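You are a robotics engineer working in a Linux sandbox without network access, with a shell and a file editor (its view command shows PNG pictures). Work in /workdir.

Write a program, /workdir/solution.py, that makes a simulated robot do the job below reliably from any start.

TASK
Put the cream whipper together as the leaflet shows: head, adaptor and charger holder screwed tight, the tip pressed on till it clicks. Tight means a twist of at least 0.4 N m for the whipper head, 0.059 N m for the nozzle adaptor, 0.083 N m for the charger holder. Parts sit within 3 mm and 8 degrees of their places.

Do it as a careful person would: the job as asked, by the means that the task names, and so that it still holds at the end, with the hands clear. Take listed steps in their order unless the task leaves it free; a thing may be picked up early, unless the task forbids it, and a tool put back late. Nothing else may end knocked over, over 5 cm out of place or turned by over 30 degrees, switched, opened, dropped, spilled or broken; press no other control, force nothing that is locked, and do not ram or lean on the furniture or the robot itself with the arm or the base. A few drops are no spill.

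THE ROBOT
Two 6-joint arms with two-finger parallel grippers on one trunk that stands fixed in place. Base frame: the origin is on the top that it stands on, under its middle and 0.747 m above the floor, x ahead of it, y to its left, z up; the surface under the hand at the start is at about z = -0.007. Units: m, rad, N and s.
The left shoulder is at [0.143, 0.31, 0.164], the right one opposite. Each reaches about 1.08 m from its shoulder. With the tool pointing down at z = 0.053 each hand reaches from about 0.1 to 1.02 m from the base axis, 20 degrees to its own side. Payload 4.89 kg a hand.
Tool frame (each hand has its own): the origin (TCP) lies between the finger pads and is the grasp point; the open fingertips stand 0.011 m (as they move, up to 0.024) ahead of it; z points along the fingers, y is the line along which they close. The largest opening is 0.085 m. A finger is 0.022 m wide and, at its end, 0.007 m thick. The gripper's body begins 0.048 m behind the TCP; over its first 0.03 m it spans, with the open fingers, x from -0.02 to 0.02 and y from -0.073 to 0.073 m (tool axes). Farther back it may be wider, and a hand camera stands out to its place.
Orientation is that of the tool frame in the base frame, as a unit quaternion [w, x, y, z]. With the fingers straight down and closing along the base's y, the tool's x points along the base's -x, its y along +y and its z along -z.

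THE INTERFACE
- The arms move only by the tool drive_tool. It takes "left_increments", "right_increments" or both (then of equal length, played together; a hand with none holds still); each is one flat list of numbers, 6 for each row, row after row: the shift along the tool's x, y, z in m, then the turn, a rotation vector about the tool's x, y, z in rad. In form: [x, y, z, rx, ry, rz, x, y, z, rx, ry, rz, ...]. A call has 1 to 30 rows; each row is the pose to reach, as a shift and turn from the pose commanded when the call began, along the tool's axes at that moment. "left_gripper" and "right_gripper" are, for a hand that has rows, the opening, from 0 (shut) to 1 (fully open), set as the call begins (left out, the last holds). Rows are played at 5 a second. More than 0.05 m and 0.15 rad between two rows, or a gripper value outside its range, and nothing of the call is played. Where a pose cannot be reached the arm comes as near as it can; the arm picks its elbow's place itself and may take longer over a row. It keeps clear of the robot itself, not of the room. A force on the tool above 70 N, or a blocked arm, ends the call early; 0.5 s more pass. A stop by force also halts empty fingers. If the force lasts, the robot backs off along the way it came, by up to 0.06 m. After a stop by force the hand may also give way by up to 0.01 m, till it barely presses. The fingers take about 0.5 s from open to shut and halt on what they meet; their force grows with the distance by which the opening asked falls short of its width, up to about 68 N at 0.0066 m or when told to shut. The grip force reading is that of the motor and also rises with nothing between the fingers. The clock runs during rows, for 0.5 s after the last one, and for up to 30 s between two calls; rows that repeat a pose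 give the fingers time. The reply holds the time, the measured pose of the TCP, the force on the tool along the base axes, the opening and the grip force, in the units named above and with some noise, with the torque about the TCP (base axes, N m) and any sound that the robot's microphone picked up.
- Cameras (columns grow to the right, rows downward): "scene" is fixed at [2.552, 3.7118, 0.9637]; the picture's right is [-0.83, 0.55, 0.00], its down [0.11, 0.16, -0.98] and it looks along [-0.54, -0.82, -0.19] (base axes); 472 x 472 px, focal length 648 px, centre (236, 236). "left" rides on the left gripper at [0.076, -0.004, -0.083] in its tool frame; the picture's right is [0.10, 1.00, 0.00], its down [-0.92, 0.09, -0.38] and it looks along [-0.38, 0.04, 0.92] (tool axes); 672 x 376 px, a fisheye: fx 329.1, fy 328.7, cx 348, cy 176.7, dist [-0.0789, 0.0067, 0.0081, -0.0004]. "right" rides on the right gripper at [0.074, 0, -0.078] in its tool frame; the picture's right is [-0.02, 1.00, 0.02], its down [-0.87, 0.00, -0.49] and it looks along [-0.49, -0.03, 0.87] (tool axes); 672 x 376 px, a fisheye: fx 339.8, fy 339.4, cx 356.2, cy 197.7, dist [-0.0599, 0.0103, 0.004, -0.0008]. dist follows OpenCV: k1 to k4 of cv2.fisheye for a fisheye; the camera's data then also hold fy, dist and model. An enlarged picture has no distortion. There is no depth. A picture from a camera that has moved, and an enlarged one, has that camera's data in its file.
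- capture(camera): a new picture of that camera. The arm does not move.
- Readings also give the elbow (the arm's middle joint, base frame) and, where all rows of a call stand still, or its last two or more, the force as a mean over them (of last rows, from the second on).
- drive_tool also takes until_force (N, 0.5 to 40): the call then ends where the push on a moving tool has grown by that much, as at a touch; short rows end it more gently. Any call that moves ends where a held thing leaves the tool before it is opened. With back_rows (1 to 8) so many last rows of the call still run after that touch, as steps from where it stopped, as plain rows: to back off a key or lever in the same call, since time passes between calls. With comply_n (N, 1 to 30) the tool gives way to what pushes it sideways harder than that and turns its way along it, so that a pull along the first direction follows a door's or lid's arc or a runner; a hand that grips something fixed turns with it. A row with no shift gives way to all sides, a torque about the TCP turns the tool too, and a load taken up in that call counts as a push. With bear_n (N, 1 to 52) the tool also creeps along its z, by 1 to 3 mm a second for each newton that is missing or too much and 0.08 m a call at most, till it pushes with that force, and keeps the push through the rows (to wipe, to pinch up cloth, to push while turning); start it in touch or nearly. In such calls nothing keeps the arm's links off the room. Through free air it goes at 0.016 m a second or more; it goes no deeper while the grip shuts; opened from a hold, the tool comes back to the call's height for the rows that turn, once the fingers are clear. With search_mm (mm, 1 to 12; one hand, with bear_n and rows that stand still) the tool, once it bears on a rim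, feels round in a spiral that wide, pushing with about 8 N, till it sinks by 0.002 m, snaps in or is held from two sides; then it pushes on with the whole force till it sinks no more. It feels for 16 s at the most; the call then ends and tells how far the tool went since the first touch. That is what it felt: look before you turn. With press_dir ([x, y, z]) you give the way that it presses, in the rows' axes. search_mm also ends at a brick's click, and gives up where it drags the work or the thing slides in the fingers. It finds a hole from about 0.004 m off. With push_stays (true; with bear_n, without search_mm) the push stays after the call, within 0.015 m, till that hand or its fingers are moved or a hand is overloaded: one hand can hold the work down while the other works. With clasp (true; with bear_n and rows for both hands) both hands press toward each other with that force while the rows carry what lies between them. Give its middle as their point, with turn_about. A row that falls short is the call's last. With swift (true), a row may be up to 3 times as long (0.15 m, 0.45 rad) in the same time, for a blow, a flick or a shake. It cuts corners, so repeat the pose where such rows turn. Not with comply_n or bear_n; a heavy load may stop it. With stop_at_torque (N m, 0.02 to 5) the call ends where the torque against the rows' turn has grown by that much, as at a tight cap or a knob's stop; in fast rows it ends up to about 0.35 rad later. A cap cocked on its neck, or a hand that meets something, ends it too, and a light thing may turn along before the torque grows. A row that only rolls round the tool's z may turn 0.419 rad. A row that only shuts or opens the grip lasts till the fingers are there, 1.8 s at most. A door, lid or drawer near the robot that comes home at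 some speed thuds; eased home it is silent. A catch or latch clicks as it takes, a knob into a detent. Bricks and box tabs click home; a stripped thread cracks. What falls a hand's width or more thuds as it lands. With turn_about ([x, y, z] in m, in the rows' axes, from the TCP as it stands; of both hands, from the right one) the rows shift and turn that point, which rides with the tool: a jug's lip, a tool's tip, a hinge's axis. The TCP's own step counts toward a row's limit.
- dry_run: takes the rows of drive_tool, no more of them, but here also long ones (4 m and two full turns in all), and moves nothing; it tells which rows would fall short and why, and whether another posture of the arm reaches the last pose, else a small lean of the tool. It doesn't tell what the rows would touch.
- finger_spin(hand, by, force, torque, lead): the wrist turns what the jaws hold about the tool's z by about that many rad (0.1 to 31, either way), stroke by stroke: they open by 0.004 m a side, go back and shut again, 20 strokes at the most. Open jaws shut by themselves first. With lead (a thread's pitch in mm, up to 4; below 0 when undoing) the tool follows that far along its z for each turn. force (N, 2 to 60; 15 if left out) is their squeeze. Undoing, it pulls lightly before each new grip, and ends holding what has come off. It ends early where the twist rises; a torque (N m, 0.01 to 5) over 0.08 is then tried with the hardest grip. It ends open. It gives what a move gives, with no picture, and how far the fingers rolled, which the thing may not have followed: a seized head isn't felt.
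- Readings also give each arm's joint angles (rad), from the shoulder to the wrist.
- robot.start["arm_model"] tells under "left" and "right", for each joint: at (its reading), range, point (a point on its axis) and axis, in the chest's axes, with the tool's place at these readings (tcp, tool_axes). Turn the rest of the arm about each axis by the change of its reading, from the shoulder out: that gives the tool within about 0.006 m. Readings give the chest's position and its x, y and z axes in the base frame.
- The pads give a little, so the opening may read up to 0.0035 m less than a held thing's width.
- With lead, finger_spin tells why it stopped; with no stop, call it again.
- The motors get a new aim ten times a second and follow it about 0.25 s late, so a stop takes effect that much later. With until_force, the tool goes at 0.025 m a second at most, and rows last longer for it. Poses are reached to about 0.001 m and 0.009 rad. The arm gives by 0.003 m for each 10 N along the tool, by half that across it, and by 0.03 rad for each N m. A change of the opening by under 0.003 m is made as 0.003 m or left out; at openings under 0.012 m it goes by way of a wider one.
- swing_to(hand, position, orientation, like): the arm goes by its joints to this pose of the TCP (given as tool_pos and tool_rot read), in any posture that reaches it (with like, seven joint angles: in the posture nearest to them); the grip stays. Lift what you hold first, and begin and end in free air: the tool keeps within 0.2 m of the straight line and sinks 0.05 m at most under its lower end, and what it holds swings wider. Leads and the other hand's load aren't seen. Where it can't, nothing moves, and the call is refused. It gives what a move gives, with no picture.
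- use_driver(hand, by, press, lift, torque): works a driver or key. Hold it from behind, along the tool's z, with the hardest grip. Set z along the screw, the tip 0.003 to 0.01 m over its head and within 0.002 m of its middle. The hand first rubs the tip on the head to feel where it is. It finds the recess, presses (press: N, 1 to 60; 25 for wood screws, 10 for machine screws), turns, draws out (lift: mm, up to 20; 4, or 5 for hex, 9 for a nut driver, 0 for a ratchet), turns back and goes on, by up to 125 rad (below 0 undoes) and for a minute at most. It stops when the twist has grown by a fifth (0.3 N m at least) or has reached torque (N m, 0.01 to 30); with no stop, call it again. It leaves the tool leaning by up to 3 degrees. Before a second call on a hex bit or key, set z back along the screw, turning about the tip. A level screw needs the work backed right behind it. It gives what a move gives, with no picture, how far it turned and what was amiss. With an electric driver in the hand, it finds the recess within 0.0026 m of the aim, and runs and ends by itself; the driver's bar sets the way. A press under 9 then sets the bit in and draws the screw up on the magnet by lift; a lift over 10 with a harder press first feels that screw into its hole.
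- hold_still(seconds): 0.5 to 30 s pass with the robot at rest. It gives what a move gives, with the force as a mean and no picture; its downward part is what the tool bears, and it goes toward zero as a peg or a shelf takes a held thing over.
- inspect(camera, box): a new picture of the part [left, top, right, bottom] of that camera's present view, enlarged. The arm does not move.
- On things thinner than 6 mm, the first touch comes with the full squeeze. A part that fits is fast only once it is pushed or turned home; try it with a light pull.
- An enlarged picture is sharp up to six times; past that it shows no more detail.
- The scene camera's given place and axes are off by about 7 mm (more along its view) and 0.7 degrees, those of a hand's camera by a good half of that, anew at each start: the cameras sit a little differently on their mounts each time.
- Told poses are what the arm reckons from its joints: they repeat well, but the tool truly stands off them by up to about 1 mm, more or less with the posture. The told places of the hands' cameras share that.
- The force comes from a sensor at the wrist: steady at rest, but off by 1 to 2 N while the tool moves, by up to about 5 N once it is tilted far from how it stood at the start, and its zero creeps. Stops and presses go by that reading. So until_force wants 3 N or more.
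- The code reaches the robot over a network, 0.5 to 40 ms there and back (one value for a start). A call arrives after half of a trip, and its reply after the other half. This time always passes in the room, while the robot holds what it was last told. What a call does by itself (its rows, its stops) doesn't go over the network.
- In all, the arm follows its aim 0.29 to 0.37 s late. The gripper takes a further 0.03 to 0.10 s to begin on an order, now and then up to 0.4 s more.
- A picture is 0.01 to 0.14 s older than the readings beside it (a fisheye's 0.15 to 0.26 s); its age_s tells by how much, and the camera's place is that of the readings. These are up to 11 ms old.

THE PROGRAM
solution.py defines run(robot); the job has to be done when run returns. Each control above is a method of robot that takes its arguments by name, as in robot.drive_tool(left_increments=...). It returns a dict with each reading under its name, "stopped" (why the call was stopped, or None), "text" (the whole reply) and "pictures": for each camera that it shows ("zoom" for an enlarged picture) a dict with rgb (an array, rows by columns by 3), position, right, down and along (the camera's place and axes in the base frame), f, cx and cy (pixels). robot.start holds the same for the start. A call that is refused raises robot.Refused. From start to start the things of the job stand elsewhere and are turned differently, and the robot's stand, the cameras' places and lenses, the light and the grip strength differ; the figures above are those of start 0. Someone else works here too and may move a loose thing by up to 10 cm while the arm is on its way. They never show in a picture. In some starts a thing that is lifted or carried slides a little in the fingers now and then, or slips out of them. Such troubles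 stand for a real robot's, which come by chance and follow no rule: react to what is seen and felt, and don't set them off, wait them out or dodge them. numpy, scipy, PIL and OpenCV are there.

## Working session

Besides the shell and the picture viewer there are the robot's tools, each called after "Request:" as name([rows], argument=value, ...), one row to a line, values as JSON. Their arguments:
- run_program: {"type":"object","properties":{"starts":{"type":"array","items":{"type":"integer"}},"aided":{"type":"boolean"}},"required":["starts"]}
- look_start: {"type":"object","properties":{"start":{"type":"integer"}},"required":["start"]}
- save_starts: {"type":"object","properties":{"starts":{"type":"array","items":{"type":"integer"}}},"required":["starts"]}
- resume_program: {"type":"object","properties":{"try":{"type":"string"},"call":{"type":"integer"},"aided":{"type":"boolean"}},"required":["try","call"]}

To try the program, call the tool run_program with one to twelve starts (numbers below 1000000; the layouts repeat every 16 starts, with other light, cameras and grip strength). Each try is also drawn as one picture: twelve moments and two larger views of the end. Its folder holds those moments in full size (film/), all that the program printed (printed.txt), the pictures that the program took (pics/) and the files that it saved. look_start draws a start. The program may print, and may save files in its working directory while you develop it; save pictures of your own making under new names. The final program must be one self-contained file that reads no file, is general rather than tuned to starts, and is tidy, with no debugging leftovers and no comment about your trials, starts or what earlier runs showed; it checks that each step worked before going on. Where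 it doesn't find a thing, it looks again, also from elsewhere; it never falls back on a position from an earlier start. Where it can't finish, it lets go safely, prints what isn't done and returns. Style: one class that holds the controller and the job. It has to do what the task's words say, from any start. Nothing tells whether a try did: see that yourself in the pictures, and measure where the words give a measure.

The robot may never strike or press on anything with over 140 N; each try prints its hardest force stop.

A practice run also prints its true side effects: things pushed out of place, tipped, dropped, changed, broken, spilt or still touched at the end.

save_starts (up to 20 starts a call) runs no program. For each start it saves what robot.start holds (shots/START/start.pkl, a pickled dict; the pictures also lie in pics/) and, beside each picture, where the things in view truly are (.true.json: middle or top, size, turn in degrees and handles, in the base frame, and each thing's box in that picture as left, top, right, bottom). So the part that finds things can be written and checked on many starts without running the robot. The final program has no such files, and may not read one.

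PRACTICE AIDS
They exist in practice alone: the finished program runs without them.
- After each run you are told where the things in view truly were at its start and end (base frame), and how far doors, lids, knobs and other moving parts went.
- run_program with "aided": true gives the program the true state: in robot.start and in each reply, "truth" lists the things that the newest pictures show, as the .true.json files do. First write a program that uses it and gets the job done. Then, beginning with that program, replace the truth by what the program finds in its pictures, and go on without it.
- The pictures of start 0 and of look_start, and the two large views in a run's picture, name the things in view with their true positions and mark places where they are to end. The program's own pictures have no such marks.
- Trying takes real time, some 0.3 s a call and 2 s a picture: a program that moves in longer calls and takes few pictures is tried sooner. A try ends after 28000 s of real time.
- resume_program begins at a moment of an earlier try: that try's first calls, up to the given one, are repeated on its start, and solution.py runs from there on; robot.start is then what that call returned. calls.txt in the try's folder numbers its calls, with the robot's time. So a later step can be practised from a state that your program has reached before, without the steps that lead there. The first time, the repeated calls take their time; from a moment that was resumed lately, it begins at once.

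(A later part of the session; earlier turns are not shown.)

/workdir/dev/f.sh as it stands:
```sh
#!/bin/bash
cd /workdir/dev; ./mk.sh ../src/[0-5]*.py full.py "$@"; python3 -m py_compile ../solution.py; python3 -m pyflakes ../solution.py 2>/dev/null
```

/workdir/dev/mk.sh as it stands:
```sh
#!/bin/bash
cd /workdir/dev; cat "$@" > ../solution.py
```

```bash
cd /workdir; cat src/20_vision.py; cat dev/full.py
```

```text
    # ------------------------------------------------------------------ pictures

    def make_view(self, hand, picture):
        """A picture with its true camera pose and its colours relative to the table's."""
        tool = pose(picture["position"], picture["along"], picture["right"]) @ np.linalg.inv(self.told_mount[hand])
        rgb = picture["rgb"][..., :3].astype(np.float32)
        wide = "dist" in picture
        smooth = cv2.GaussianBlur(rgb, (0, 0), 0.7 if wide else 1.1)
        mix = np.array([[1, 0, 1 / 3], [-1, -1, 1 / 3], [0, 1, 1 / 3]], np.float32)
        view = SimpleNamespace(hand=hand, wide=wide, lens=picture, tool=tool, camera=tool @ self.mount[hand],
                               opening=self.width(hand), colour=smooth @ mix * np.float32([1.2, 1.2, 1]),
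                               tone=np.log(smooth + 12) @ mix, size=np.array(rgb.shape[1::-1]))
        if (hand, wide) in self.table_tone:
            self.balance(view)
        if wide:
            view.clear = ~self.robot_cover(view)
        return view

    def balance(self, view):
        """Takes the table's tone out of a view; wide and enlarged pictures each have their own cast."""
        view.tone -= self.table_tone[view.hand, view.wide]
        tone = view.tone[::6, ::6].reshape(-1, 3)
        bare = tone[np.all(np.abs(tone) < [0.06, 0.06, 0.6], 1)]
        if len(bare) > 0.15 * len(tone):
            view.tone -= np.median(bare, 0)

    def look(self, hand):
        return self.make_view(hand, self.call("capture", camera=hand)["pictures"][hand])

    def zoom(self, hand, point, radius):
        """An enlarged picture of a ball round the point."""
        camera = self.tool(hand) @ self.mount[hand]
        middle = self.project(SimpleNamespace(camera=camera, lens=self.lens[hand]), point)
        half = max(self.lens[hand]["f"] * radius / np.linalg.norm(point - camera[:3, 3]), 45)
        middle = np.clip(middle, 20, PICTURE - 20)
        box = np.clip([middle - half, middle + half], 0, PICTURE).astype(int).ravel().tolist()
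        return self.make_view(hand, self.call("inspect", camera=hand, box=box)["pictures"]["zoom"])

    @staticmethod
    def project(view, points):
        lens, local = view.lens, seen_from(view.camera, points)
        if "dist" in lens:
            across = np.hypot(local[..., 0], local[..., 1]) + 1e-12
            angle = np.minimum(np.arctan2(across, local[..., 2]), 1.6)
            gain = angle * np.polyval([*lens["dist"][::-1], 1], angle ** 2) / across
        else:
            gain = 1 / np.maximum(local[..., 2], 1e-3)
        focal = [lens["f"], lens.get("fy", lens["f"])]
        return local[..., :2] * gain[..., None] * focal + [lens["cx"] - 0.5, lens["cy"] - 0.5]

    @staticmethod
    def sample(image, pixels, outside=None):
        """The image's values at an array of pixel positions."""
        flat = pixels.reshape(-1, 2).astype(np.float32)
        sheet = np.resize(flat, (len(flat) // 1024 + 1, 1024, 2))
        border = cv2.BORDER_REPLICATE if outside is None else cv2.BORDER_CONSTANT
        values = cv2.remap(image, sheet, None, cv2.INTER_LINEAR, borderMode=border, borderValue=(outside or 0,) * 4)
        return values.reshape((-1,) + image.shape[2:])[:len(flat)].reshape(pixels.shape[:-1] + image.shape[2:])

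    @staticmethod
    def likeness(name, tone):
        """From 0 to 1, how well a tone suits a part."""
        red, blue, light = np.moveaxis(tone, -1, 0)
        margins = {
            "gasket": lambda: [(blue - 0.2) / 0.15, (blue + 0.8 * red - 0.03) / 0.1, (-red - 0.06) / 0.1],
            "piston": lambda: [(red - 0.33) / 0.2, (red + blue - 0.12) / 0.2],
            "adaptor": lambda: [(-blue - 0.25) / 0.25, (-blue - red - 0.05) / 0.2],
            "charger": lambda: [(blue - red - 0.17) / 0.16, (-red - 0.08) / 0.1, (0.08 - 0.8 * red - blue) / 0.1],
            "holder": lambda: [(-light - 0.35) / 0.3, (red + 0.02) / 0.08, (0.3 - np.hypot(red - 0.1, blue)) / 0.1],
            "tip": lambda: [(red - 0.055) / 0.06, (light + 0.1) / 0.25, (0.25 - np.hypot(red - 0.1, blue)) / 0.1],
            "lever": lambda: [(-light - 0.5) / 0.3, (0.3 - np.hypot(red - 0.1, blue)) / 0.1],
        }
        return np.clip(0.5 + np.min(margins[name](), 0), 0, 1) if name in margins else None

    def behind_fingers(self, view, points):
        eye, ends = self.mount[view.hand][:3, 3], seen_from(view.tool, points)
        boxes = self.hand_boxes(view.hand, view.opening)[:9] + np.array([[-1], [1]]) * 0.4 * MM
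        reach = (boxes[:, :, None] - eye) / (ends - eye + 1e-12)
        enter, leave = reach.min(1).max(2), reach.max(1).min(2)
        return np.any((enter < leave) & (enter < 1), 0)

    # ------------------------------------------------------------------ outlines and their fit

    @staticmethod
    def section(profile):
        """A profile's inside as a picture with five pixels to the mm."""
        image = np.zeros((700, 200), np.uint8)
        cv2.fillPoly(image, [np.round((np.array(profile) + [0, 2]) * 5).astype(np.int32)], 1)
        return cv2.erode(image, np.ones((3, 3))).astype(bool)

    @staticmethod
    def contour(profile, eye, spacing):
        """Rows of point, tangent, outward direction and rim flag for the edges of a round thing."""
        corner = np.array(profile, float)
        side = np.roll(corner, -1, 0) - corner
        normal = unit(side)[:, ::-1] * [1, -1]
        distance, bearing = np.hypot(eye[0], eye[1]) + 1e-9, np.arctan2(eye[1], eye[0])
        rows = []
        for i, (radius, height) in enumerate(corner):
            before, after = normal[i - 1], normal[i]
            if radius > 0:
                angle = np.linspace(0, 2 * np.pi, max(int(2 * np.pi * radius / spacing), 12), endpoint=False)
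                faces = [n[0] * (distance * np.cos(angle) - radius) + n[1] * (eye[2] - height) for n in (before, after)]
                convex = before[0] * after[1] > before[1] * after[0]
                rim = (faces[0] * faces[1] < 0) & convex
                crease = (np.minimum(*faces) > 0) & (before @ after < 0.8) & convex
                way, mean = heading(angle + bearing), before + after
                rows.append(np.column_stack([way * radius + UP * height, np.cross(UP, way),
                                             way * mean[0] + UP * mean[1], rim])[rim | crease])
            cosine = (after[0] * radius + after[1] * (height - eye[2])) / (after[0] * distance + 1e-12)
            if after[0] > 0 and abs(cosine) < 1:
                count = max(int(np.linalg.norm(side[i]) / spacing), 1)
                line = corner[i] + (np.arange(count)[:, None] + 0.5) / count * side[i]
                for sign in (-1, 1):
                    plane = np.array([heading(bearing + sign * np.arccos(cosine)), UP])
                    rest = np.r_[unit(side[i]) @ plane, after @ plane, 1]
                    rows.append(np.column_stack([line @ plane, np.tile(rest, (count, 1))]))
        return np.vstack(rows)

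    def solids(self, name):
        """The round things that make up a part and what is fitted on it, each with its frame in mm."""
        found = [(name, np.eye(4))]
        if name == "head":
            found += [(port, motion((x, 0, 0))) for port, x in PORTS.items()]
            found += [("lever", pose(a, b - a)) for a, b in zip(LEVER, LEVER[1:])]
        for part, (base, *_) in SEATS.items():
            if base == name and part in self.fitted:
                found.append((part, motion(seen_from(self.fitted[name], self.fitted[part][:3, 3]) / MM / self.scale)))
        return found

    def outline(self, solids, view, frame):
        """The edges of solids that a view can see: points, tangents, outward directions, and whose rim each is."""
        inverse = np.linalg.inv(frame)
        eye = placed(inverse, view.camera[:3, 3])
        rows, owners = [], []
        for name, local in solids:
            spacing = 0.6 + max(radius for radius, _ in PROFILES[name]) / 16
            edge = self.contour(PROFILES[name], seen_from(local, eye), spacing)
            if name == "lever":
                edge = edge[edge[:, 5] > 0.9]
            if name == "bottle" and eye[2] - 122 > 0.6 * np.hypot(*eye[:2]):
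                edge = edge[(edge[:, 2] > 120) | (np.arange(len(edge)) % 3 == 0)]
            turn = local[:3, :3].T
            rows.append(np.hstack([placed(local, edge[:, :3]), edge[:, 3:6] @ turn, edge[:, 6:9] @ turn]))
            owners.append(np.where(edge[:, 9] > 0, name, ""))
        rows, owners = np.vstack(rows), np.concatenate(owners)
        rays = rows[:, None, :3] + np.geomspace(0.8, 90, 44)[:, None] * unit(eye - rows[:, None, :3])
        points = placed(frame, rows[:, :3])
        hidden = self.behind_fingers(view, points)
        for name, local in solids:
            x, y, z = np.moveaxis(seen_from(local, rays), -1, 0)
            cell = np.clip(z * 5 + 10.5, 0, 699).astype(int), np.minimum(np.hypot(x, y) * 5 + 0.5, 199).astype(int)
            hidden |= self.sections[name][cell].any(1)
        turn = frame[:3, :3].T
        return points[~hidden], rows[~hidden, 3:6] @ turn, rows[~hidden, 6:9] @ turn, owners[~hidden]

    def edge_candidates(self, view, pixels, normals, owners, reach):
        """Along each normal, the offsets and strengths of the three best edges."""
        offsets = np.arange(-reach - 4, reach + 5)
        line = pixels[:, None] + offsets[:, None] * normals[:, None]
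        along = normals[:, None, ::-1] * [1, -1]
        strips = [self.sample(view.colour, line + along * k) for k in (-2, 0, 2)]
        slope = np.linalg.norm(np.gradient(np.mean(strips, 0), axis=1), axis=2)
        askew = np.linalg.norm(strips[2] - strips[0], axis=2) / 4
        strength = np.maximum(slope - 1.2 * askew - 0.4, 0)
        strength = (strength / (strength + 2.5))[:, 4:-4]
        for name in set(owners):
            mine = owners == name
            like = self.likeness(name, self.sample(view.tone, line[mine]))
            if like is not None:
                strength[mine] *= 0.3 + 0.7 * like[:, :-8] * (1 - like[:, 8:])
        low, middle, high = slope[:, 3:-5], slope[:, 4:-4], slope[:, 5:-3]
        strength[(middle < low) | (middle <= high)] = 0
        exact = offsets[4:-4] + np.clip((high - low) / np.maximum(4 * middle - 2 * low - 2 * high, 1e-6), -0.5, 0.5)
        best = np.argsort(-strength, axis=1)[:, :3]
        return np.take_along_axis(exact, best, 1), np.take_along_axis(strength, best, 1)

    @staticmethod
    def consensus(slopes, offsets, strengths, state, tolerance, draws):
        """The change of a pose's parameters that brings most outline points onto edges, and how well each lies."""
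        count, size = slopes.shape
        changes = np.zeros((1, size))

        def agreement(trials):
            miss = offsets - (trials @ slopes.T)[..., None]
            return strengths / (1 + (miss / tolerance) ** 2 / 2) ** 2

        def score(trials):
            return agreement(trials).max(2).mean(1) - 0.004 * np.sum((state + trials) ** 2, 1)

        def least_squares(weights, rows, targets):
            weighted = (rows * weights[..., None]).transpose(0, 2, 1)
            right = weighted @ targets[..., None] - tolerance ** 2 * state[:, None]
            return np.linalg.solve(weighted @ rows + tolerance ** 2 * np.eye(size), right)[..., 0]

        if draws:
            chance = strengths.ravel().astype(float) ** 3 + 1e-9
            drawn = np.random.default_rng(0).choice(3 * count, (draws, max(size - 1, 2)), p=chance / chance.sum())
            trials = least_squares(np.ones(drawn.shape), slopes[drawn // 3], offsets.ravel()[drawn])
            changes = np.vstack([changes, trials[np.argsort(-score(trials))[:24]]])
        for _ in range(8):
            match = agreement(changes)
            changes = least_squares(match.max(2), slopes[None], offsets[np.arange(count), match.argmax(2)])
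        best = changes[np.argmax(score(changes))]
        return best, agreement(best[None]).max(2)[0]

    def fit(self, views, outline, frame, pivot, spread):
        """Moves a frame until the outline lies on the views' edges.

        The spread tells how unsure the frame is: three shifts and three turns along the pivot's
        axes, then its scale. Gives the frame, how much of the outline was found (0 to 1), and how
        much of that lies all round rather than on one side.
        """
        basis = np.diag(spread)[np.asarray(spread) > 0]
        state = np.zeros(len(basis))

        def moved(values):
            change = values @ basis
            return pivot @ motion(change[:3], change[3:6]) @ np.diag([1 + change[6]] * 3 + [1]) @ np.linalg.inv(pivot)

        for sigmas, draws in ((2.5, 700), (1.0, 400), (0.3, 200), (0, 0)):
            here = moved(state)
            nudges = [moved(state + 0.01 * axis) @ np.linalg.inv(here) for axis in np.eye(len(basis))]
            lines = []
            for view in views:
                points, tangents, outwards, owners = outline(view, here @ frame)
                pixels = self.project(view, points)
                normals = unit(self.project(view, points + 0.01 * tangents) - pixels + 1e-12)[:, ::-1] * [1, -1]
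                outwards = self.project(view, points + 0.01 * outwards) - pixels
                normals *= np.sign(np.sum(outwards * normals, 1))[:, None]
                slopes = np.column_stack([np.sum((self.project(view, placed(nudge, points)) - pixels) * normals, 1)
                                          for nudge in nudges]) * 100
                inside = np.all((pixels > 3) & (pixels < view.size - 4), 1)
                if inside.sum() >= 8:
                    lines.append((view, pixels[inside], normals[inside], owners[inside], slopes[inside]))
            if not lines:
                return frame, 0.0, 0.0
            slopes = np.vstack([line[4] for line in lines])
            reach = int(np.clip(sigmas * np.percentile(np.linalg.norm(slopes, axis=1), 70), 4, 110))
            offsets, strengths = map(np.vstack, zip(*(self.edge_candidates(*line[:4], reach) for line in lines)))
            change, found = self.consensus(slopes, offsets, strengths, state, max(1.5, reach / 14), draws)
            state += change
        one_sided = np.linalg.norm(found @ np.vstack([line[2] @ line[0].camera[:3, :2].T for line in lines]))
        return moved(state) @ frame, found.mean(), found.mean() - 0.8 * one_sided / len(found)

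    def fit_part(self, views, name, frame, pivot, spread, squash=1.0):
        outline = functools.partial(self.outline, self.solids(name))
        sized = frame @ np.diag([*(np.array([1, squash, 1]) * MM * self.scale), 1])
        sized, quality, all_round = self.fit(views, outline, sized, pivot, spread)
        return SimpleNamespace(frame=pose(sized[:3, 3], sized[:3, 2], sized[:3, 0]), quality=quality,
                               all_round=all_round, scale=np.linalg.norm(sized[:3, 2]) / MM)

    def pad_outline(self, view, frame):
        """The edges of the finger pads, in the form that outline gives; the frame is the tool's, in mm."""
        inner, tip = view.opening / 2 / MM + 0.15, self.fingertip(view.opening) / MM
        outer, seam, base = inner + 6.6, inner + 1.58, tip - 37.5
        edges = [((11, outer, base + 2), (11, outer, tip - 5), (0, 1, 0), ""),
                 ((11, seam, base + 2), (11, seam, tip - 5), (0, 1, 0), ""),
                 ((11, seam, base), (11, outer, base), (0, 0, -1), ""),
                 ((-6, inner, tip), (6, inner, tip), (0, -1, 1), "lever"),
                 ((-11, inner, base + 2), (-11, inner, tip - 5), (-1, -1, 0), "lever"),
                 ((-11, inner + 0.3, base), (-11, inner + 2, base), (-1, 0, -1), "")]
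        rows, owners = [], []
        for (start, end, outward, owner), sign in itertools.product(edges, (-1, 1)):
            start, end, outward = np.array([start, end, outward]) * [1, sign, 1]
            for point in np.linspace(start, end, 14):
                rows.append([placed(frame, point), frame[:3, :3] @ unit(end - start), frame[:3, :3] @ outward])
                owners.append(owner)
        return (*np.array(rows).transpose(1, 0, 2), np.array(owners))

    def fit_mount(self, views):
        """Where a camera truly sits on its hand, from pictures of the finger pads."""
        tool, fits = views[0].tool, []
        for shift in grid([-6, 6], [0], [-15, -5, 5, 15]):
            sized = tool @ np.diag([MM, MM, MM, 1]) @ motion(shift)
            for spread in ([4 * MM] * 3 + [0.008] * 3 + [0], [1 * MM] * 3 + [0.006] * 3 + [0]):
                sized, quality, _ = self.fit(views, self.pad_outline, sized, tool, spread)
            fits.append((quality, sized))
        quality, sized = max(fits, key=lambda fit: fit[0])
        if quality < 0.45 - self.variety:
            raise RuntimeError("the finger pads can't be made out")
        return np.linalg.inv(pose(sized[:3, 3], sized[:3, 2], sized[:3, 0])) @ views[0].camera


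import pickle, time, traceback, re
np.set_printoptions(precision=4, suppress=True, linewidth=200)
def mm(v): return '(' + ' '.join('%.1f' % (x * 1e3) for x in np.ravel(v)) + ')'
class Dev(WhipperAssembler):
    n = 0; calls = 0; SAVE = True; LIMIT = 6000
    def __init__(s, robot):
        s.truth = {}; s.fresh = set(); s.t0 = time.time(); s.tag = ''; s.heed(robot.start); super().__init__(robot)
    def heed(s, r):
        if r.get('truth'):
            s.fresh = {t['name'].split()[-1] for t in r['truth']}
            for t in r['truth']: s.truth[t['name'].split()[-1]] = t
    def log(s, *a):
        with open('log.txt', 'a') as f: print('#%d' % s.calls, *a, file=f)
    def call(s, control, **k):
        r = super().call(control, **k); s.heed(r); s.calls += 1
        if time.time() - s.t0 > s.LIMIT: print('TIME OUT'); raise SystemExit
        extra = [re.sub(r'; the commanded pose.*', '', l) for l in r['text'].split('\n') if not l.startswith(('left_', 'right_', 'time_s', 'chest', 'head pan', 'left joints', 'right joints', 'stops so far')) and 'of its own' not in l and l]
        opts = {a: (round(b, 3) if isinstance(b, float) else b) for a, b in k.items() if 'increments' not in a and a not in ('press_dir', 'turn_about', 'hand') and not ('gripper' in a and b > 0)}
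        h = k.get('hand') or ('left' if 'left_increments' in k else 'right' if 'right_increments' in k else None)
        g = s.reading
        if h and (extra or opts): s.log('   .', h[0].upper(), opts, extra, mm(g[h + '_tool_pos']), 'F', g[h + '_force'], 'M', g[h + '_ft_torque'], 'w', g[h + '_grip_width'])
        if control in ('capture', 'inspect') and s.SAVE:
            h = k['camera']; p = r['pictures']['zoom' if control == 'inspect' else h]
            who = [f.name for f in traceback.extract_stack() if f.name in ('calibrate', 'search', 'examine', 'sight', 'measure', 'measure_grip')]
            p = dict(p, rgb=cv2.imencode('.jpg', p['rgb'][..., :3], [cv2.IMWRITE_JPEG_QUALITY, 97])[1], hand=h, state={k: v for k, v in g.items() if k not in ('pictures', 'text', 'truth')}, truth=dict(s.truth), me=s.state(small=True), calls=s.calls)
            pickle.dump(p, open(f'p{s.calls:04d}_{who[-1] if who else "x"}_{s.tag}.pkl', 'wb'))
        return r
    KEYS = ('parts', 'last_seen', 'fitted', 'scale', 'table', 'walls', 'mount', 'table_tone', 'held', 'worker', 'helper', 'hold', 'site', 'truth', 'calls', 'leaflet', 'clutter', 'edge_distance')
    def state(s, small=False):
        d = {k: getattr(s, k) for k in s.KEYS[:-3 if small else None]}
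        if not small: d['edge_distance'] = d['edge_distance'].astype(np.float16); d['reading0'] = {k: v for k, v in s.reading.items() if k not in ('pictures', 'text', 'truth')}
        return d
    def report(s, e):
        tb = traceback.extract_tb(e.__traceback__)
        s.log('!! SETBACK', repr(e), '<'.join(f.name for f in tb[::-1] if 'super()' not in (f.line or '')))
        pickle.dump(s.state(), open(f'state{s.calls}.pkl', 'wb'))
        if not isinstance(e, RuntimeError): traceback.print_exc(); s.bug = True
    bug = False
    def recover(s):
        if s.bug: raise SystemExit
        super().recover()
    def off(s, n, F=None):
        if n not in s.fresh or (F is None and n not in s.parts): return ''
        t = s.truth[n]; F = s.parts[n] if F is None else F; c = np.array(t['centre'], float); a = np.radians(t['yaw'])
        if n == 'head' and t['tilt'] < 10:
            c = np.r_[c[:2], t['foot_top_z'][0]] - heading(a + np.pi / 2) * (t['size'][1] - t['size'][0]) / 2
            return 'ERR %s yaw %.0f tilt %d' % (mm(F[:3, 3] - c), (np.degrees(np.arctan2(F[1, 0], F[0, 0]) - a) + 180) % 360 - 180, t['tilt'])
        return 'ERR %s tilt %.0f/%d' % (mm(s.middle(n, F) - c), np.degrees(np.arccos(np.clip(F[2, 2], -1, 1))), t['tilt'])
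    def fit_part(s, views, name, *a, **k):
        r = super().fit_part(views, name, *a, **k); s.qs.append(round(float(r.quality), 2)); return r
    qs = []
    def examine(s, n, p, *a):
        s.tag = n; s.qs = []; r = super().examine(n, p, *a); s.log('examine', n, mm(p), 'x%d' % (r * 10), s.qs, s.off(n), 'scale %.3f' % s.scale if n == 'gasket' else ''); return r
    def sight(s, h, n):
        s.tag = n; s.qs = []; b = s.parts[n]
        try: super().sight(h, n)
        finally: s.log('sight', h, n, s.qs, mm((s.parts[n] - b)[:3, 3]) if n in s.parts else '', s.off(n))
    def measure(s, n):
        s.tag = n; s.qs = []; b = s.parts[n]
        try: super().measure(n)
        finally: s.log('measure', n, s.qs, mm((s.parts[n] - b)[:3, 3]) if n in s.parts else '', s.off(n))
    def measure_grip(s, h):
        g = s.held[h]; s.tag = g.name; s.qs = []; b = g.frame
        try: return super().measure_grip(h)
        finally: s.log('grip', g.name, s.qs, mm((g.frame - b)[:3, 3]), '%.1fdeg' % np.degrees(np.linalg.norm(step_between(b, g.frame)[3:])), s.off(g.name, s.tool(h) @ g.frame))
    def feel_table(s, v):
        super().feel_table(v); t = s.truth.get('bottle'); s.log('table', mm(s.table), t and (t['foot_top_z'], 'scale %.3f' % (t['size'][2] / .122)))
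    def choose_site(s):
        t = time.time(); r = super().choose_site(); s.log('SITE', r, s.helper, r and (mm(s.site), mm(s.parts['bottle'][:3, 3]), s.hold.round(2)), '%.0fs' % (time.time() - t)); return r
    def take(s, h, n, pick):
        s.log('TAKE', h, n, 'lean %.0f' % (np.degrees(np.arccos(-pick[2, 2].clip(-1, 1))) * np.sign(pick[2, 0] + 1e-6)), 'to axis %.0f' % np.degrees(np.arccos(np.clip(-pick[:3, 2] @ s.parts[n][:3, 2], -1, 1)))); super().take(h, n, pick)
    def relocate(s, n, spots=None):
        s.log('RELOCATE', n); super().relocate(n, spots)
    def choose_drag(s, n):
        r = super().choose_drag(n)
        if r: s.log('DRAG', r[0], n, 'at', mm(s.middle(n, s.parts[n])), 'axis', s.parts[n][:3, 2].round(2), 'by', mm(r[2]), 'z', r[1][:3, 2].round(2), 'y', r[1][:3, 1].round(2))
        return r
    def foot_above(s, h, stage):
        r = super().foot_above(h, stage)
        if stage < 2: s.log('foot', s.held[h].name, mm((s.tool(h) @ s.held[h].frame)[:3, 3] - s.seat(s.held[h].name, 1)))
        return r
    def twist(s, h): r = super().twist(h); s.tw.append(r); return r
    tw = []
    def tighten(s, n):
        s.tw = []; r = super().tighten(n); s.log('TWIST', n, '%.2f' % r, s.tw); return r
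    def work_free(s, n):
        s.tw = []; log = s.log; s.log = lambda *a: None
        try: super().work_free(n)
        finally: s.log = log; s.log('WORKED', len(s.tw), 'grip', s.reading[s.helper + '_finger_force'], s.tw[:14], s.tw[-14:])
    def fasten(s, n):
        try: super().fasten(n)
        finally:
            if 'truth' in s.robot.start and 'bottle' in s.parts: s.tag = n; s.zoom(s.helper, s.parts['bottle'][:3, 3] + UP * .165 * s.scale, .06)
            if n in s.parts: s.log('HOME', n, mm(s.parts[n][2, 3] - s.seat(n, 2)[2]), s.off(n))
    def persist(s, step, *a):
        r = super().persist(step, *a); s.log('=====', step.__name__, *a, r, 'sim %.0fs real %.0fs' % (s.reading['time_s'], time.time() - s.t0))
        pickle.dump(s.state(), open(f'state{s.calls}.pkl', 'wb')); return r
def run(robot):
    try: Dev(robot).assemble()
    except SystemExit: pass
```

```bash
cd /workdir
dev/f.sh; wc -l solution.py; df -h /workdir | tail -1
```

```text
2234 solution.py
/dev/vda        252G  7.1G   75G   9% /
```

Request:
run_program(starts=[188,224,225,226,227,228,229,230,231,232,233,234])

```text
start 188: the program ran to its end; ended at 1189 s after 602 calls; force stops 0; side effects: none; picture: runs/093_start188/film.png
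truly, at the start (base frame, m): whipper bottle middle [0.195, -0.038, 0.054], turned 43.0 degrees; head gasket middle [0.066, -0.265, -0.004], turned -152.0 degrees; valve piston middle [0.294, -0.141, 0.003], turned -95.0 degrees; gas charger middle [0.139, -0.308, 0.0], turned -41.0 degrees; whipper head middle [0.231, -0.122, 0.012], turned 124.0 degrees; nozzle adaptor middle [0.372, -0.181, 0.001], turned -72.0 degrees; charger holder middle [0.195, -0.212, 0.004], turned -73.0 degrees; piping tip middle [0.334, -0.202, 0.0], turned 141.0 degrees; leaflet middle [0.473, 0.029, 0.117], turned -32.0 degrees; grey drying board middle [0.407, -0.31, -0.001], turned -57.0 degrees
truly, at the end (base frame, m): whipper bottle middle [0.133, -0.104, 0.054], turned 38.0 degrees; head gasket middle [0.133, -0.104, 0.115], turned -68.0 degrees; valve piston middle [0.126, -0.089, 0.145], turned -94.0 degrees; gas charger middle [0.14, -0.118, 0.162], turned 44.0 degrees; whipper head middle [0.144, -0.099, 0.124], turned -65.0 degrees; nozzle adaptor middle [0.126, -0.09, 0.151], turned 106.0 degrees; charger holder middle [0.14, -0.118, 0.168], turned 143.0 degrees; piping tip middle [0.126, -0.09, 0.18], turned 120.0 degrees
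The whipper is put together.

start 224: the program ran to its end; ended at 1112 s after 540 calls; force stops 0; side effects: none; picture: runs/093_start224/film.png
truly, at the start (base frame, m): whipper bottle middle [0.237, 0.254, 0.055], turned 110.0 degrees; head gasket middle [0.381, 0.367, -0.002], turned 44.0 degrees; valve piston middle [0.094, 0.23, 0.004], turned -58.0 degrees; gas charger middle [0.301, 0.168, 0.024], turned -29.0 degrees; whipper head middle [0.528, 0.337, 0.013], turned 60.0 degrees; nozzle adaptor middle [0.35, 0.117, 0.003], turned -27.0 degrees; charger holder middle [0.402, 0.275, 0.006], turned -10.0 degrees; piping tip middle [0.024, 0.121, 0.001], turned -152.0 degrees; leaflet middle [0.508, -0.038, 0.13], turned -145.0 degrees; grey drying board middle [0.143, 0.122, 0.001], turned -111.0 degrees
truly, at the end (base frame, m): whipper bottle middle [0.203, 0.07, 0.055], turned 74.0 degrees; head gasket middle [0.203, 0.07, 0.115], turned 31.0 degrees; valve piston middle [0.219, 0.069, 0.144], turned -29.0 degrees; gas charger middle [0.188, 0.071, 0.161], turned -20.0 degrees; whipper head middle [0.202, 0.058, 0.124], turned 176.0 degrees; nozzle adaptor middle [0.219, 0.069, 0.15], turned -12.0 degrees; charger holder middle [0.188, 0.071, 0.167], turned 30.0 degrees; piping tip middle [0.219, 0.069, 0.179], turned -1.0 degrees
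The whipper is put together.

start 225: the program ran to its end; ended at 1180 s after 637 calls; force stops 1, the hardest at 70 N; side effects: none; picture: runs/093_start225/film.png
truly, at the start (base frame, m): whipper bottle middle [0.195, 0.161, 0.063], turned 116.0 degrees; head gasket middle [0.233, 0.067, 0.002], turned -128.0 degrees; valve piston middle [0.311, 0.137, 0.009], turned -35.0 degrees; gas charger middle [0.202, 0.001, 0.03], turned 1.0 degrees; whipper head middle [0.356, 0.236, 0.019], turned 43.0 degrees; nozzle adaptor middle [0.471, 0.062, 0.008], turned 171.0 degrees; charger holder middle [0.459, 0.143, 0.011], turned -126.0 degrees; piping tip middle [0.246, -0.069, 0.006], turned 174.0 degrees; leaflet middle [0.646, 0.035, 0.126], turned -94.0 degrees; grey drying board middle [0.357, -0.152, 0.005], turned -72.0 degrees
truly, at the end (base frame, m): whipper bottle middle [0.451, -0.106, 0.063], turned 153.0 degrees; valve piston middle [0.463, -0.094, 0.158], turned -65.0 degrees; gas charger middle [0.439, -0.116, 0.176], turned 82.0 degrees; whipper head middle [0.459, -0.115, 0.137], turned -138.0 degrees; nozzle adaptor middle [0.464, -0.094, 0.164], turned -127.0 degrees; charger holder middle [0.439, -0.116, 0.182], turned -134.0 degrees; piping tip middle [0.464, -0.094, 0.197], turned 51.0 degrees
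The whipper is put together.

start 226: the program ran to its end; ended at 3987 s after 2176 calls; force stops 0; side effects: none; picture: runs/093_start226/film.png
truly, at the start (base frame, m): whipper bottle middle [0.174, -0.05, 0.055], turned 169.0 degrees; head gasket middle [0.218, 0.086, -0.001], turned 171.0 degrees; valve piston middle [0.472, 0.073, 0.005], turned -18.0 degrees; gas charger middle [0.291, 0.095, 0.024], turned -32.0 degrees; whipper head middle [0.392, 0.113, 0.014], turned -67.0 degrees; charger holder middle [0.251, 0.317, 0.006], turned 2.0 degrees; piping tip middle [0.243, -0.054, 0.002], turned 50.0 degrees; leaflet middle [0.616, 0.045, 0.135], turned -85.0 degrees; grey drying board middle [0.341, -0.067, 0.001], turned -56.0 degrees
truly, at the end (base frame, m): whipper bottle middle [0.379, -0.209, 0.055], turned 135.0 degrees; valve piston middle [0.38, 0.104, 0.005], turned -5.0 degrees; gas charger middle [0.291, 0.095, 0.024], turned -32.0 degrees; whipper head middle [0.375, -0.22, 0.124], turned 159.0 degrees; nozzle adaptor middle [0.106, 0.025, 0.003], turned -166.0 degrees; charger holder middle [0.251, 0.317, 0.006], turned 2.0 degrees; piping tip middle [0.243, -0.054, 0.002], turned 50.0 degrees
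Not done: piston, adaptor, charger, holder, tip not fitted.

start 227: the program ran to its end; ended at 1458 s after 737 calls; force stops 1, the hardest at 70 N; side effects: none; picture: runs/093_start227/film.png
truly, at the start (base frame, m): whipper bottle middle [0.232, -0.325, 0.061], turned -85.0 degrees; head gasket middle [0.225, 0.058, 0.004], turned 64.0 degrees; valve piston middle [0.59, -0.388, 0.01], turned 132.0 degrees; gas charger middle [0.372, -0.143, 0.03], turned -156.0 degrees; whipper head middle [0.141, -0.187, 0.019], turned -71.0 degrees; nozzle adaptor middle [0.327, -0.203, 0.009], turned -111.0 degrees; charger holder middle [0.236, -0.103, 0.012], turned -125.0 degrees; piping tip middle [0.315, -0.3, 0.007], turned -33.0 degrees; leaflet middle [0.584, -0.06, 0.136], turned -51.0 degrees; grey drying board middle [0.492, -0.38, 0.027], turned -53.0 degrees
truly, at the end (base frame, m): whipper bottle middle [0.344, 0.138, 0.061], turned -27.0 degrees; head gasket middle [0.344, 0.137, 0.12], turned 28.0 degrees; valve piston middle [0.36, 0.139, 0.15], turned -79.0 degrees; gas charger middle [0.329, 0.137, 0.167], turned -165.0 degrees; whipper head middle [0.345, 0.126, 0.13], turned -177.0 degrees; nozzle adaptor middle [0.36, 0.139, 0.155], turned 31.0 degrees; charger holder middle [0.329, 0.137, 0.172], turned 74.0 degrees; piping tip middle [0.36, 0.139, 0.185], turned -39.0 degrees
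The whipper is put together.

start 228: the program ran to its end; ended at 1692 s after 894 calls; force stops 0; side effects: none; picture: runs/093_start228/film.png
truly, at the start (base frame, m): whipper bottle middle [0.486, 0.048, 0.059], turned -116.0 degrees; head gasket middle [0.139, -0.089, 0.003], turned 52.0 degrees; valve piston middle [0.223, -0.036, 0.009], turned -76.0 degrees; gas charger middle [0.336, 0.076, 0.029], turned 50.0 degrees; whipper head middle [0.286, 0.154, 0.018], turned -163.0 degrees; nozzle adaptor middle [0.14, -0.265, 0.008], turned -116.0 degrees; charger holder middle [0.429, 0.273, 0.01], turned 47.0 degrees; piping tip middle [0.364, 0.136, 0.006], turned 10.0 degrees; leaflet middle [0.668, 0.091, 0.128], turned -86.0 degrees; grey drying board middle [0.286, -0.143, 0.006], turned -37.0 degrees
truly, at the end (base frame, m): whipper bottle middle [0.204, 0.035, 0.059], turned -112.0 degrees; head gasket middle [0.205, 0.035, 0.119], turned 26.0 degrees; gas charger middle [0.214, 0.047, 0.165], turned 62.0 degrees; whipper head middle [0.195, 0.042, 0.128], turned 54.0 degrees; nozzle adaptor middle [0.195, 0.022, 0.154], turned 40.0 degrees; charger holder middle [0.213, 0.047, 0.171], turned -9.0 degrees; piping tip middle [0.195, 0.022, 0.183], turned 119.0 degrees
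The whipper is put together.

start 229: the program ran to its end; ended at 1162 s after 648 calls; force stops 0; side effects: none; picture: runs/093_start229/film.png
truly, at the start (base frame, m): whipper bottle middle [0.548, -0.268, 0.059], turned -92.0 degrees; head gasket middle [0.231, -0.352, 0.0], turned 62.0 degrees; valve piston middle [0.274, -0.379, 0.007], turned 133.0 degrees; gas charger middle [0.414, -0.123, 0.027], turned -141.0 degrees; whipper head middle [0.231, -0.148, 0.016], turned 24.0 degrees; nozzle adaptor middle [0.133, -0.033, 0.006], turned 37.0 degrees; charger holder middle [0.335, -0.193, 0.008], turned -178.0 degrees; piping tip middle [0.17, -0.252, 0.004], turned 17.0 degrees; leaflet middle [0.527, 0.043, 0.132], turned -32.0 degrees; grey drying board middle [0.451, -0.396, 0.003], turned -17.0 degrees
truly, at the end (base frame, m): whipper bottle middle [0.276, -0.034, 0.059], turned -63.0 degrees; head gasket middle [0.276, -0.033, 0.121], turned 166.0 degrees; valve piston middle [0.261, -0.043, 0.152], turned -167.0 degrees; gas charger middle [0.289, -0.026, 0.169], turned -128.0 degrees; whipper head middle [0.27, -0.023, 0.131], turned 30.0 degrees; nozzle adaptor middle [0.261, -0.042, 0.157], turned -60.0 degrees; charger holder middle [0.289, -0.026, 0.175], turned 32.0 degrees; piping tip middle [0.261, -0.042, 0.188], turned -127.0 degrees
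The whipper is put together.

start 230: the program ran to its end; ended at 4 s after 4 calls; force stops 0; side effects: none; picture: runs/093_start230/film.png
truly, at the start (base frame, m): whipper bottle middle [0.199, -0.382, 0.06], turned 19.0 degrees; head gasket middle [0.369, -0.323, 0.0], turned 32.0 degrees; valve piston middle [0.216, -0.235, 0.007], turned -161.0 degrees; gas charger middle [0.309, -0.434, 0.028], turned 39.0 degrees; whipper head middle [0.267, -0.066, 0.016], turned -20.0 degrees; nozzle adaptor middle [0.342, -0.248, 0.006], turned -34.0 degrees; charger holder middle [0.404, -0.231, 0.009], turned 143.0 degrees; piping tip middle [0.239, -0.322, 0.004], turned 95.0 degrees; leaflet middle [0.637, -0.155, 0.119], turned -65.0 degrees
truly, at the end (base frame, m): whipper bottle middle [0.199, -0.382, 0.06], turned 19.0 degrees; head gasket middle [0.369, -0.323, 0.0], turned 32.0 degrees; valve piston middle [0.216, -0.235, 0.007], turned -161.0 degrees; gas charger middle [0.309, -0.434, 0.028], turned 39.0 degrees; whipper head middle [0.267, -0.066, 0.016], turned -20.0 degrees; nozzle adaptor middle [0.342, -0.248, 0.006], turned -34.0 degrees; charger holder middle [0.404, -0.231, 0.009], turned 143.0 degrees; piping tip middle [0.239, -0.322, 0.004], turned 95.0 degrees
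Traceback (most recent call last):
  File "solution.py", line 2096, in persist
    step(*arguments)
    ~~~~^^^^^^^^^^^^
  File "solution.py", line 2012, in survey
    self.go(hand, pose(LOOKOUT * MIRROR[hand], -UP, (-1, 0, 0)))
    ~~~~~~~^^^^^^^^^^^^^^^^^^^^^^^^^^^^^^^^^^^^^^^^^^^^^^^^^^^^^
  File "solution.py", line 582, in go
    if not self.travel(hand, goal, low):
           ~~~~~~~~~~~^^^^^^^^^^^^^^^^^
  File "solution.py", line 578, in travel
    self.follow(hand, route)
    ~~~~~~~~~~~^^^^^^^^^^^^^
  File "solution.py", line 295, in follow
    reply = self.drive(hand, step_between(self.tool(hand), chunk))
  File "solution.py", line 224, in drive
    return self.call("drive_tool", **options)
           ~~~~~~~~~^^^^^^^^^^^^^^^^^^^^^^^^^
  File "solution.py", line 2149, in call
    r = super().call(control, **k); s.heed(r); s.calls += 1
  File "solution.py", line 194, in call
    reply = getattr(self.robot, control)(**arguments)
Refused: row 1 steps farther than a row can; nothing moved

start 231: the program ran to its end; ended at 2726 s after 1941 calls; force stops 0; side effects: whipper bottle is still touched; picture: runs/093_start231/film.png
truly, at the start (base frame, m): whipper bottle middle [0.231, -0.258, 0.063], turned -58.0 degrees; head gasket middle [0.349, -0.381, 0.004], turned -174.0 degrees; valve piston middle [0.402, -0.291, 0.01], turned -25.0 degrees; gas charger middle [0.325, -0.2, 0.031], turned 157.0 degrees; whipper head middle [0.235, -0.118, 0.019], turned -47.0 degrees; nozzle adaptor middle [0.417, -0.489, 0.009], turned -105.0 degrees; charger holder middle [0.106, -0.14, 0.012], turned 107.0 degrees; piping tip middle [0.374, -0.262, 0.007], turned -119.0 degrees; leaflet middle [0.537, 0.004, 0.132], turned -46.0 degrees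; grey drying board middle [0.535, -0.372, 0.007], turned 12.0 degrees
truly, at the end (base frame, m): whipper bottle middle [0.204, 0.038, 0.063], turned -83.0 degrees; head gasket middle [0.205, 0.037, 0.126], turned -136.0 degrees; valve piston middle [0.198, 0.021, 0.157], turned -27.0 degrees; gas charger middle [0.21, 0.052, 0.175], turned -155.0 degrees; whipper head middle [0.192, 0.042, 0.136], turned 69.0 degrees; nozzle adaptor middle [0.198, 0.022, 0.163], turned 34.0 degrees; charger holder middle [0.21, 0.052, 0.186], turned -51.0 degrees; piping tip middle [0.374, -0.262, 0.007], turned -119.0 degrees; leaflet middle [0.537, 0.004, 0.132], turned -46.0 degrees
TIME OUT

start 232: the program ran to its end; ended at 1172 s after 590 calls; force stops 0; side effects: none; picture: runs/093_start232/film.png
truly, at the start (base frame, m): whipper bottle middle [0.396, 0.245, 0.061], turned 3.0 degrees; head gasket middle [0.269, 0.161, 0.001], turned 62.0 degrees; valve piston middle [0.428, 0.169, 0.008], turned 143.0 degrees; gas charger middle [0.316, 0.138, 0.028], turned 84.0 degrees; whipper head middle [0.153, 0.007, 0.017], turned -73.0 degrees; nozzle adaptor middle [0.352, 0.158, 0.006], turned 72.0 degrees; charger holder middle [0.065, 0.104, 0.009], turned 92.0 degrees; piping tip middle [0.181, 0.204, 0.004], turned -178.0 degrees; grey drying board middle [0.34, -0.039, 0.004], turned -133.0 degrees; leaflet middle [0.607, 0.249, 0.122], turned -84.0 degrees
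truly, at the end (base frame, m): whipper bottle middle [0.449, -0.071, 0.061], turned -40.0 degrees; head gasket middle [0.45, -0.07, 0.124], turned 63.0 degrees; valve piston middle [0.432, -0.069, 0.156], turned 149.0 degrees; gas charger middle [0.465, -0.072, 0.174], turned 98.0 degrees; whipper head middle [0.45, -0.058, 0.134], turned -5.0 degrees; nozzle adaptor middle [0.432, -0.069, 0.162], turned 56.0 degrees; charger holder middle [0.465, -0.072, 0.18], turned -163.0 degrees; piping tip middle [0.432, -0.069, 0.193], turned 160.0 degrees
The whipper is put together.

start 233: the program ran to its end; ended at 1345 s after 715 calls; force stops 0; side effects: none; picture: runs/093_start233/film.png
truly, at the start (base frame, m): whipper bottle middle [0.316, -0.28, 0.059], turned -36.0 degrees; head gasket middle [0.128, -0.074, 0.002], turned -95.0 degrees; valve piston middle [0.283, -0.209, 0.008], turned 10.0 degrees; gas charger middle [0.573, -0.316, 0.028], turned 153.0 degrees; whipper head middle [0.228, -0.192, 0.017], turned -52.0 degrees; nozzle adaptor middle [0.337, -0.514, 0.007], turned -84.0 degrees; charger holder middle [0.364, -0.104, 0.01], turned 106.0 degrees; piping tip middle [0.269, -0.133, 0.005], turned 95.0 degrees; leaflet middle [0.499, -0.03, 0.131], turned -46.0 degrees; grey drying board middle [0.412, -0.471, 0.005], turned -45.0 degrees
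truly, at the end (base frame, m): whipper bottle middle [0.204, 0.037, 0.059], turned 9.0 degrees; head gasket middle [0.204, 0.037, 0.118], turned -129.0 degrees; valve piston middle [0.22, 0.035, 0.147], turned 66.0 degrees; gas charger middle [0.189, 0.039, 0.164], turned 71.0 degrees; whipper head middle [0.202, 0.025, 0.127], turned 172.0 degrees; nozzle adaptor middle [0.22, 0.035, 0.153], turned -151.0 degrees; charger holder middle [0.189, 0.039, 0.17], turned -97.0 degrees; piping tip middle [0.22, 0.035, 0.182], turned 127.0 degrees
The whipper is put together.

start 234: the program ran to its end; ended at 1221 s after 603 calls; force stops 0; side effects: none; picture: runs/093_start234/film.png
truly, at the start (base frame, m): whipper bottle middle [0.318, -0.26, 0.059], turned -171.0 degrees; head gasket middle [0.12, -0.099, 0.001], turned -61.0 degrees; valve piston middle [0.31, -0.411, 0.007], turned 106.0 degrees; gas charger middle [0.405, -0.499, 0.027], turned -178.0 degrees; whipper head middle [0.161, -0.247, 0.016], turned 75.0 degrees; nozzle adaptor middle [0.045, -0.147, 0.006], turned 97.0 degrees; charger holder middle [0.312, -0.11, 0.009], turned -76.0 degrees; piping tip middle [0.354, -0.496, 0.004], turned 161.0 degrees; leaflet middle [0.55, -0.105, 0.124], turned -62.0 degrees
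truly, at the end (base frame, m): whipper bottle middle [0.204, 0.036, 0.059], turned 136.0 degrees; head gasket middle [0.204, 0.035, 0.12], turned -105.0 degrees; gas charger middle [0.216, 0.045, 0.168], turned -87.0 degrees; whipper head middle [0.196, 0.045, 0.13], turned 37.0 degrees; nozzle adaptor middle [0.19, 0.026, 0.157], turned -34.0 degrees; charger holder middle [0.216, 0.045, 0.174], turned -60.0 degrees; piping tip middle [0.19, 0.025, 0.188], turned -136.0 degrees
The whipper is put together.
```

```bash
cd /workdir; for s in 188 224 225 227 228 229 232 233 234 231; do echo "== $s"; grep -h "SETBACK\|WORKED\|leant\|thud\|crack\|SITE\|DRAG" runs/093_start$s/log.txt | cut -c1-330; done
```

```text
== 188
#104 SITE True left ('(135.0 -105.0 -8.4)', '(194.5 -37.7 -8.4)', array([ 0.73,  0.44,  2.5 ,  1.38, -0.63,  0.  ])) 23s
#528 WORKED 11 grip 95.0 [0.01, 0.48, 0.74, 0.02, 0.01, 0.03, 0.02, -0.02, -0.01, -0.01, -0.01] [0.01, 0.48, 0.74, 0.02, 0.01, 0.03, 0.02, -0.02, -0.01, -0.01, -0.01]
== 224
#105 SITE True right ('(205.0 70.0 -6.6)', '(237.4 254.3 -6.6)', array([ 0.99,  0.42,  2.56,  1.41, -1.51,  0.  ])) 16s
#470 !! SETBACK RuntimeError('the holder is not tight') screw<fasten<add<persist
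== 225
#106 SITE True right ('(450.0 -105.0 -2.4)', '(195.2 160.7 -2.4)', array([-0.13,  0.64,  1.96,  1.03,  0.45,  0.  ])) 57s
#177 !! SETBACK RuntimeError('the gasket is not home') fasten<add<persist
#311 !! SETBACK RuntimeError('the piston is not between the fingers') grasp<take<bring<add<persist
#567 WORKED 18 grip 38.6 [0.04, 0.31, 0.51, 0.9, 0.69, 0.64, 0.5, 0.78, 0.72, 0.75, 0.84, 0.68, 0.78, 0.03] [0.69, 0.64, 0.5, 0.78, 0.72, 0.75, 0.84, 0.68, 0.78, 0.03, 0.03, 0.0, 0.02, 0.01]
== 227
#105 SITE True left ('(345.0 140.0 -0.7)', '(231.0 -326.1 -0.6)', array([ 0.79,  0.36,  2.69,  1.48, -2.15, -0.  ])) 40s
#336 !! SETBACK RuntimeError('the piston is not between the fingers') grasp<take<bring<add<persist
#375 !! SETBACK RuntimeError('the fingers met something above the piston') take<relocate<bring<add<persist
#617 WORKED 10 grip 81.8 [-0.01, 0.4, 0.61, 0.01, 0.01, 0.04, 0.01, 0.0, 0.06, 0.03] [-0.01, 0.4, 0.61, 0.01, 0.01, 0.04, 0.01, 0.0, 0.06, 0.03]
== 228
#137 SITE True left ('(205.0 35.0 -2.0)', '(325.9 -171.0 38.2)', array([ 1.24,  0.38,  2.65,  1.45, -2.18, -0.  ])) 24s
#142 !! SETBACK RuntimeError('the bottle is no longer where it was') sight<take<relocate<arrange<add<persist
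#229 SITE True left ('(205.0 35.0 -2.0)', '(485.8 48.5 -2.0)', array([ 1.24,  0.38,  2.65,  1.45, -2.18, -0.  ])) 20s
#440 !! SETBACK RuntimeError('the piston is no longer where it was') sight<take<bring<add<persist
#754 WORKED 32 grip 41.9 [0.01, 0.25, 0.41, 0.45, 0.34, 0.2, 0.35, 0.37, 0.32, 0.26, 0.28, 0.17, 0.44, 0.37] [0.3, 0.31, 0.17, 0.58, 0.45, 0.29, 0.14, 0.41, 0.22, 0.02, 0.06, 0.01, 0.01, 0.01]
#822 !! SETBACK RuntimeError('the tip has left the fingers') measure_grip<take<bring<add<persist
== 229
#111 SITE True left ('(275.0 -35.0 -4.7)', '(548.1 -267.9 -4.7)', array([ 0.88,  0.41,  2.57,  1.4 , -1.62, -0.  ])) 40s
#545 WORKED 14 grip 83.1 [0.0, 0.32, 0.38, 0.41, 0.22, 0.64, 0.48, 0.65, 0.65, 0.01, 0.04, 0.0, 0.02, -0.03] [0.0, 0.32, 0.38, 0.41, 0.22, 0.64, 0.48, 0.65, 0.65, 0.01, 0.04, 0.0, 0.02, -0.03]
== 232
#104 SITE True right ('(450.0 -70.0 -4.4)', '(394.8 245.9 -4.3)', array([ 0.31,  0.41,  2.56,  1.4 , -1.26,  0.  ])) 117s
#520 WORKED 15 grip 37.5 [0.02, 0.42, 0.45, 0.37, 0.35, 0.33, 0.33, 0.43, 0.62, 0.56, 0.0, 0.17, 0.02, 0.02] [0.42, 0.45, 0.37, 0.35, 0.33, 0.33, 0.43, 0.62, 0.56, 0.0, 0.17, 0.02, 0.02, 0.02]
== 233
#109 SITE True left ('(205.0 35.0 -2.8)', '(315.9 -279.0 -2.7)', array([ 1.24,  0.38,  2.65,  1.46, -2.18, -0.  ])) 23s
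#159 !! SETBACK RuntimeError('the gasket is no longer where it was') sight<take<bring<add<persist
#593 WORKED 10 grip 84.6 [-0.03, 0.26, 0.53, 0.5, -0.05, -0.03, 0.0, -0.02, -0.02, -0.07] [-0.03, 0.26, 0.53, 0.5, -0.05, -0.03, 0.0, -0.02, -0.02, -0.07]
#644    . R {} ['heard: thud, thud', 'stopped in row 13 (right hand): the held thing left the tool'] (236.9 -75.2 194.0) F [-1.6, 2.4, 0.6] M [-0.36, -0.34, 0.09] w 0.0
#644 !! SETBACK RuntimeError('the right arm did not get through') follow<travel<go<set_on<bring<add<persist
== 234
#112 SITE True left ('(205.0 35.0 -4.0)', '(317.6 -259.9 -3.9)', array([ 1.24,  0.39,  2.65,  1.46, -2.18, -0.  ])) 25s
#528 WORKED 10 grip 74.1 [0.02, 0.5, 0.63, -0.01, 0.0, 0.04, 0.0, 0.01, 0.02, 0.02] [0.02, 0.5, 0.63, -0.01, 0.0, 0.04, 0.0, 0.01, 0.02, 0.02]
== 231
#111 SITE True left ('(205.0 35.0 -1.4)', '(229.8 -257.5 -1.4)', array([ 1.24,  0.37,  2.65,  1.45, -2.18, -0.  ])) 29s
#629 WORKED 71 grip 28.4 [0.02, 0.19, 0.18, 0.51, 0.33, 0.22, 0.25, 0.21, 0.37, 0.22, 0.25, 0.18, 0.35, 0.23] [0.36, 0.24, 0.24, 0.24, 0.2, 0.37, 0.34, 0.25, 0.28, 0.22, 0.19, 0.36, 0.31, 0.19]
#783 WORKED 71 grip 28.6 [0.03, 0.22, 0.2, 0.33, 0.26, 0.28, 0.16, 0.35, 0.21, 0.26, 0.1, 0.3, 0.23, 0.16] [0.25, 0.29, 0.29, 0.18, 0.39, 0.22, 0.15, 0.34, 0.23, 0.31, 0.24, 0.25, 0.17, 0.37]
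#943 WORKED 71 grip 28.5 [0.02, 0.23, 0.16, 0.3, 0.31, 0.27, 0.23, 0.15, 0.35, 0.3, 0.28, 0.19, 0.39, 0.34] [0.3, 0.23, 0.16, 0.36, 0.23, 0.25, 0.22, 0.2, 0.11, 0.33, 0.2, 0.38, 0.28, 0.29]
#1100 WORKED 71 grip 28.7 [0.01, 0.16, 0.16, 0.39, 0.34, 0.23, 0.25, 0.15, 0.33, 0.28, 0.28, 0.21, 0.39, 0.26] [0.27, 0.31, 0.26, 0.25, 0.27, 0.18, 0.37, 0.29, 0.23, 0.22, 0.25, 0.15, 0.33, 0.24]
#1263 WORKED 71 grip 28.9 [0.0, 0.21, 0.15, 0.27, 0.41, 0.36, 0.2, 0.24, 0.15, 0.33, 0.27, 0.2, 0.16, 0.42] [0.17, 0.32, 0.3, 0.3, 0.22, 0.22, 0.15, 0.43, 0.28, 0.11, 0.36, 0.3, 0.23, 0.3]
#1295 !! SETBACK RuntimeError('the holder is not home') fasten<add<persist
#1450 WORKED 71 grip 28.4 [0.0, 0.17, 0.18, 0.35, 0.29, 0.29, 0.18, 0.21, 0.17, 0.28, 0.17, 0.34, 0.22, 0.26] [0.32, 0.23, 0.24, 0.16, 0.41, 0.26, 0.23, 0.17, 0.44, 0.29, 0.3, 0.22, 0.23, 0.21]
#1608 WORKED 71 grip 28.1 [0.0, 0.21, 0.17, 0.3, 0.31, 0.3, 0.21, 0.23, 0.21, 0.1, 0.31, 0.26, 0.19, 0.35] [0.19, 0.36, 0.32, 0.28, 0.25, 0.18, 0.37, 0.29, 0.23, 0.31, 0.2, 0.16, 0.35, 0.27]
#1773 WORKED 71 grip 28.2 [0.02, 0.18, 0.17, 0.36, 0.25, 0.33, 0.2, 0.18, 0.34, 0.31, 0.15, 0.4, 0.33, 0.22] [0.33, 0.24, 0.25, 0.2, 0.38, 0.29, 0.32, 0.23, 0.17, 0.38, 0.36, 0.28, 0.19, 0.22]
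#1936 WORKED 71 grip 28.2 [0.03, 0.24, 0.2, 0.28, 0.39, 0.34, 0.27, 0.17, 0.32, 0.31, 0.28, 0.23, 0.2, 0.42] [0.32, 0.03, 0.31, 0.33, 0.25, 0.21, 0.28, 0.26, 0.24, 0.26, 0.06, 0.3, 0.01, 0.31]
```

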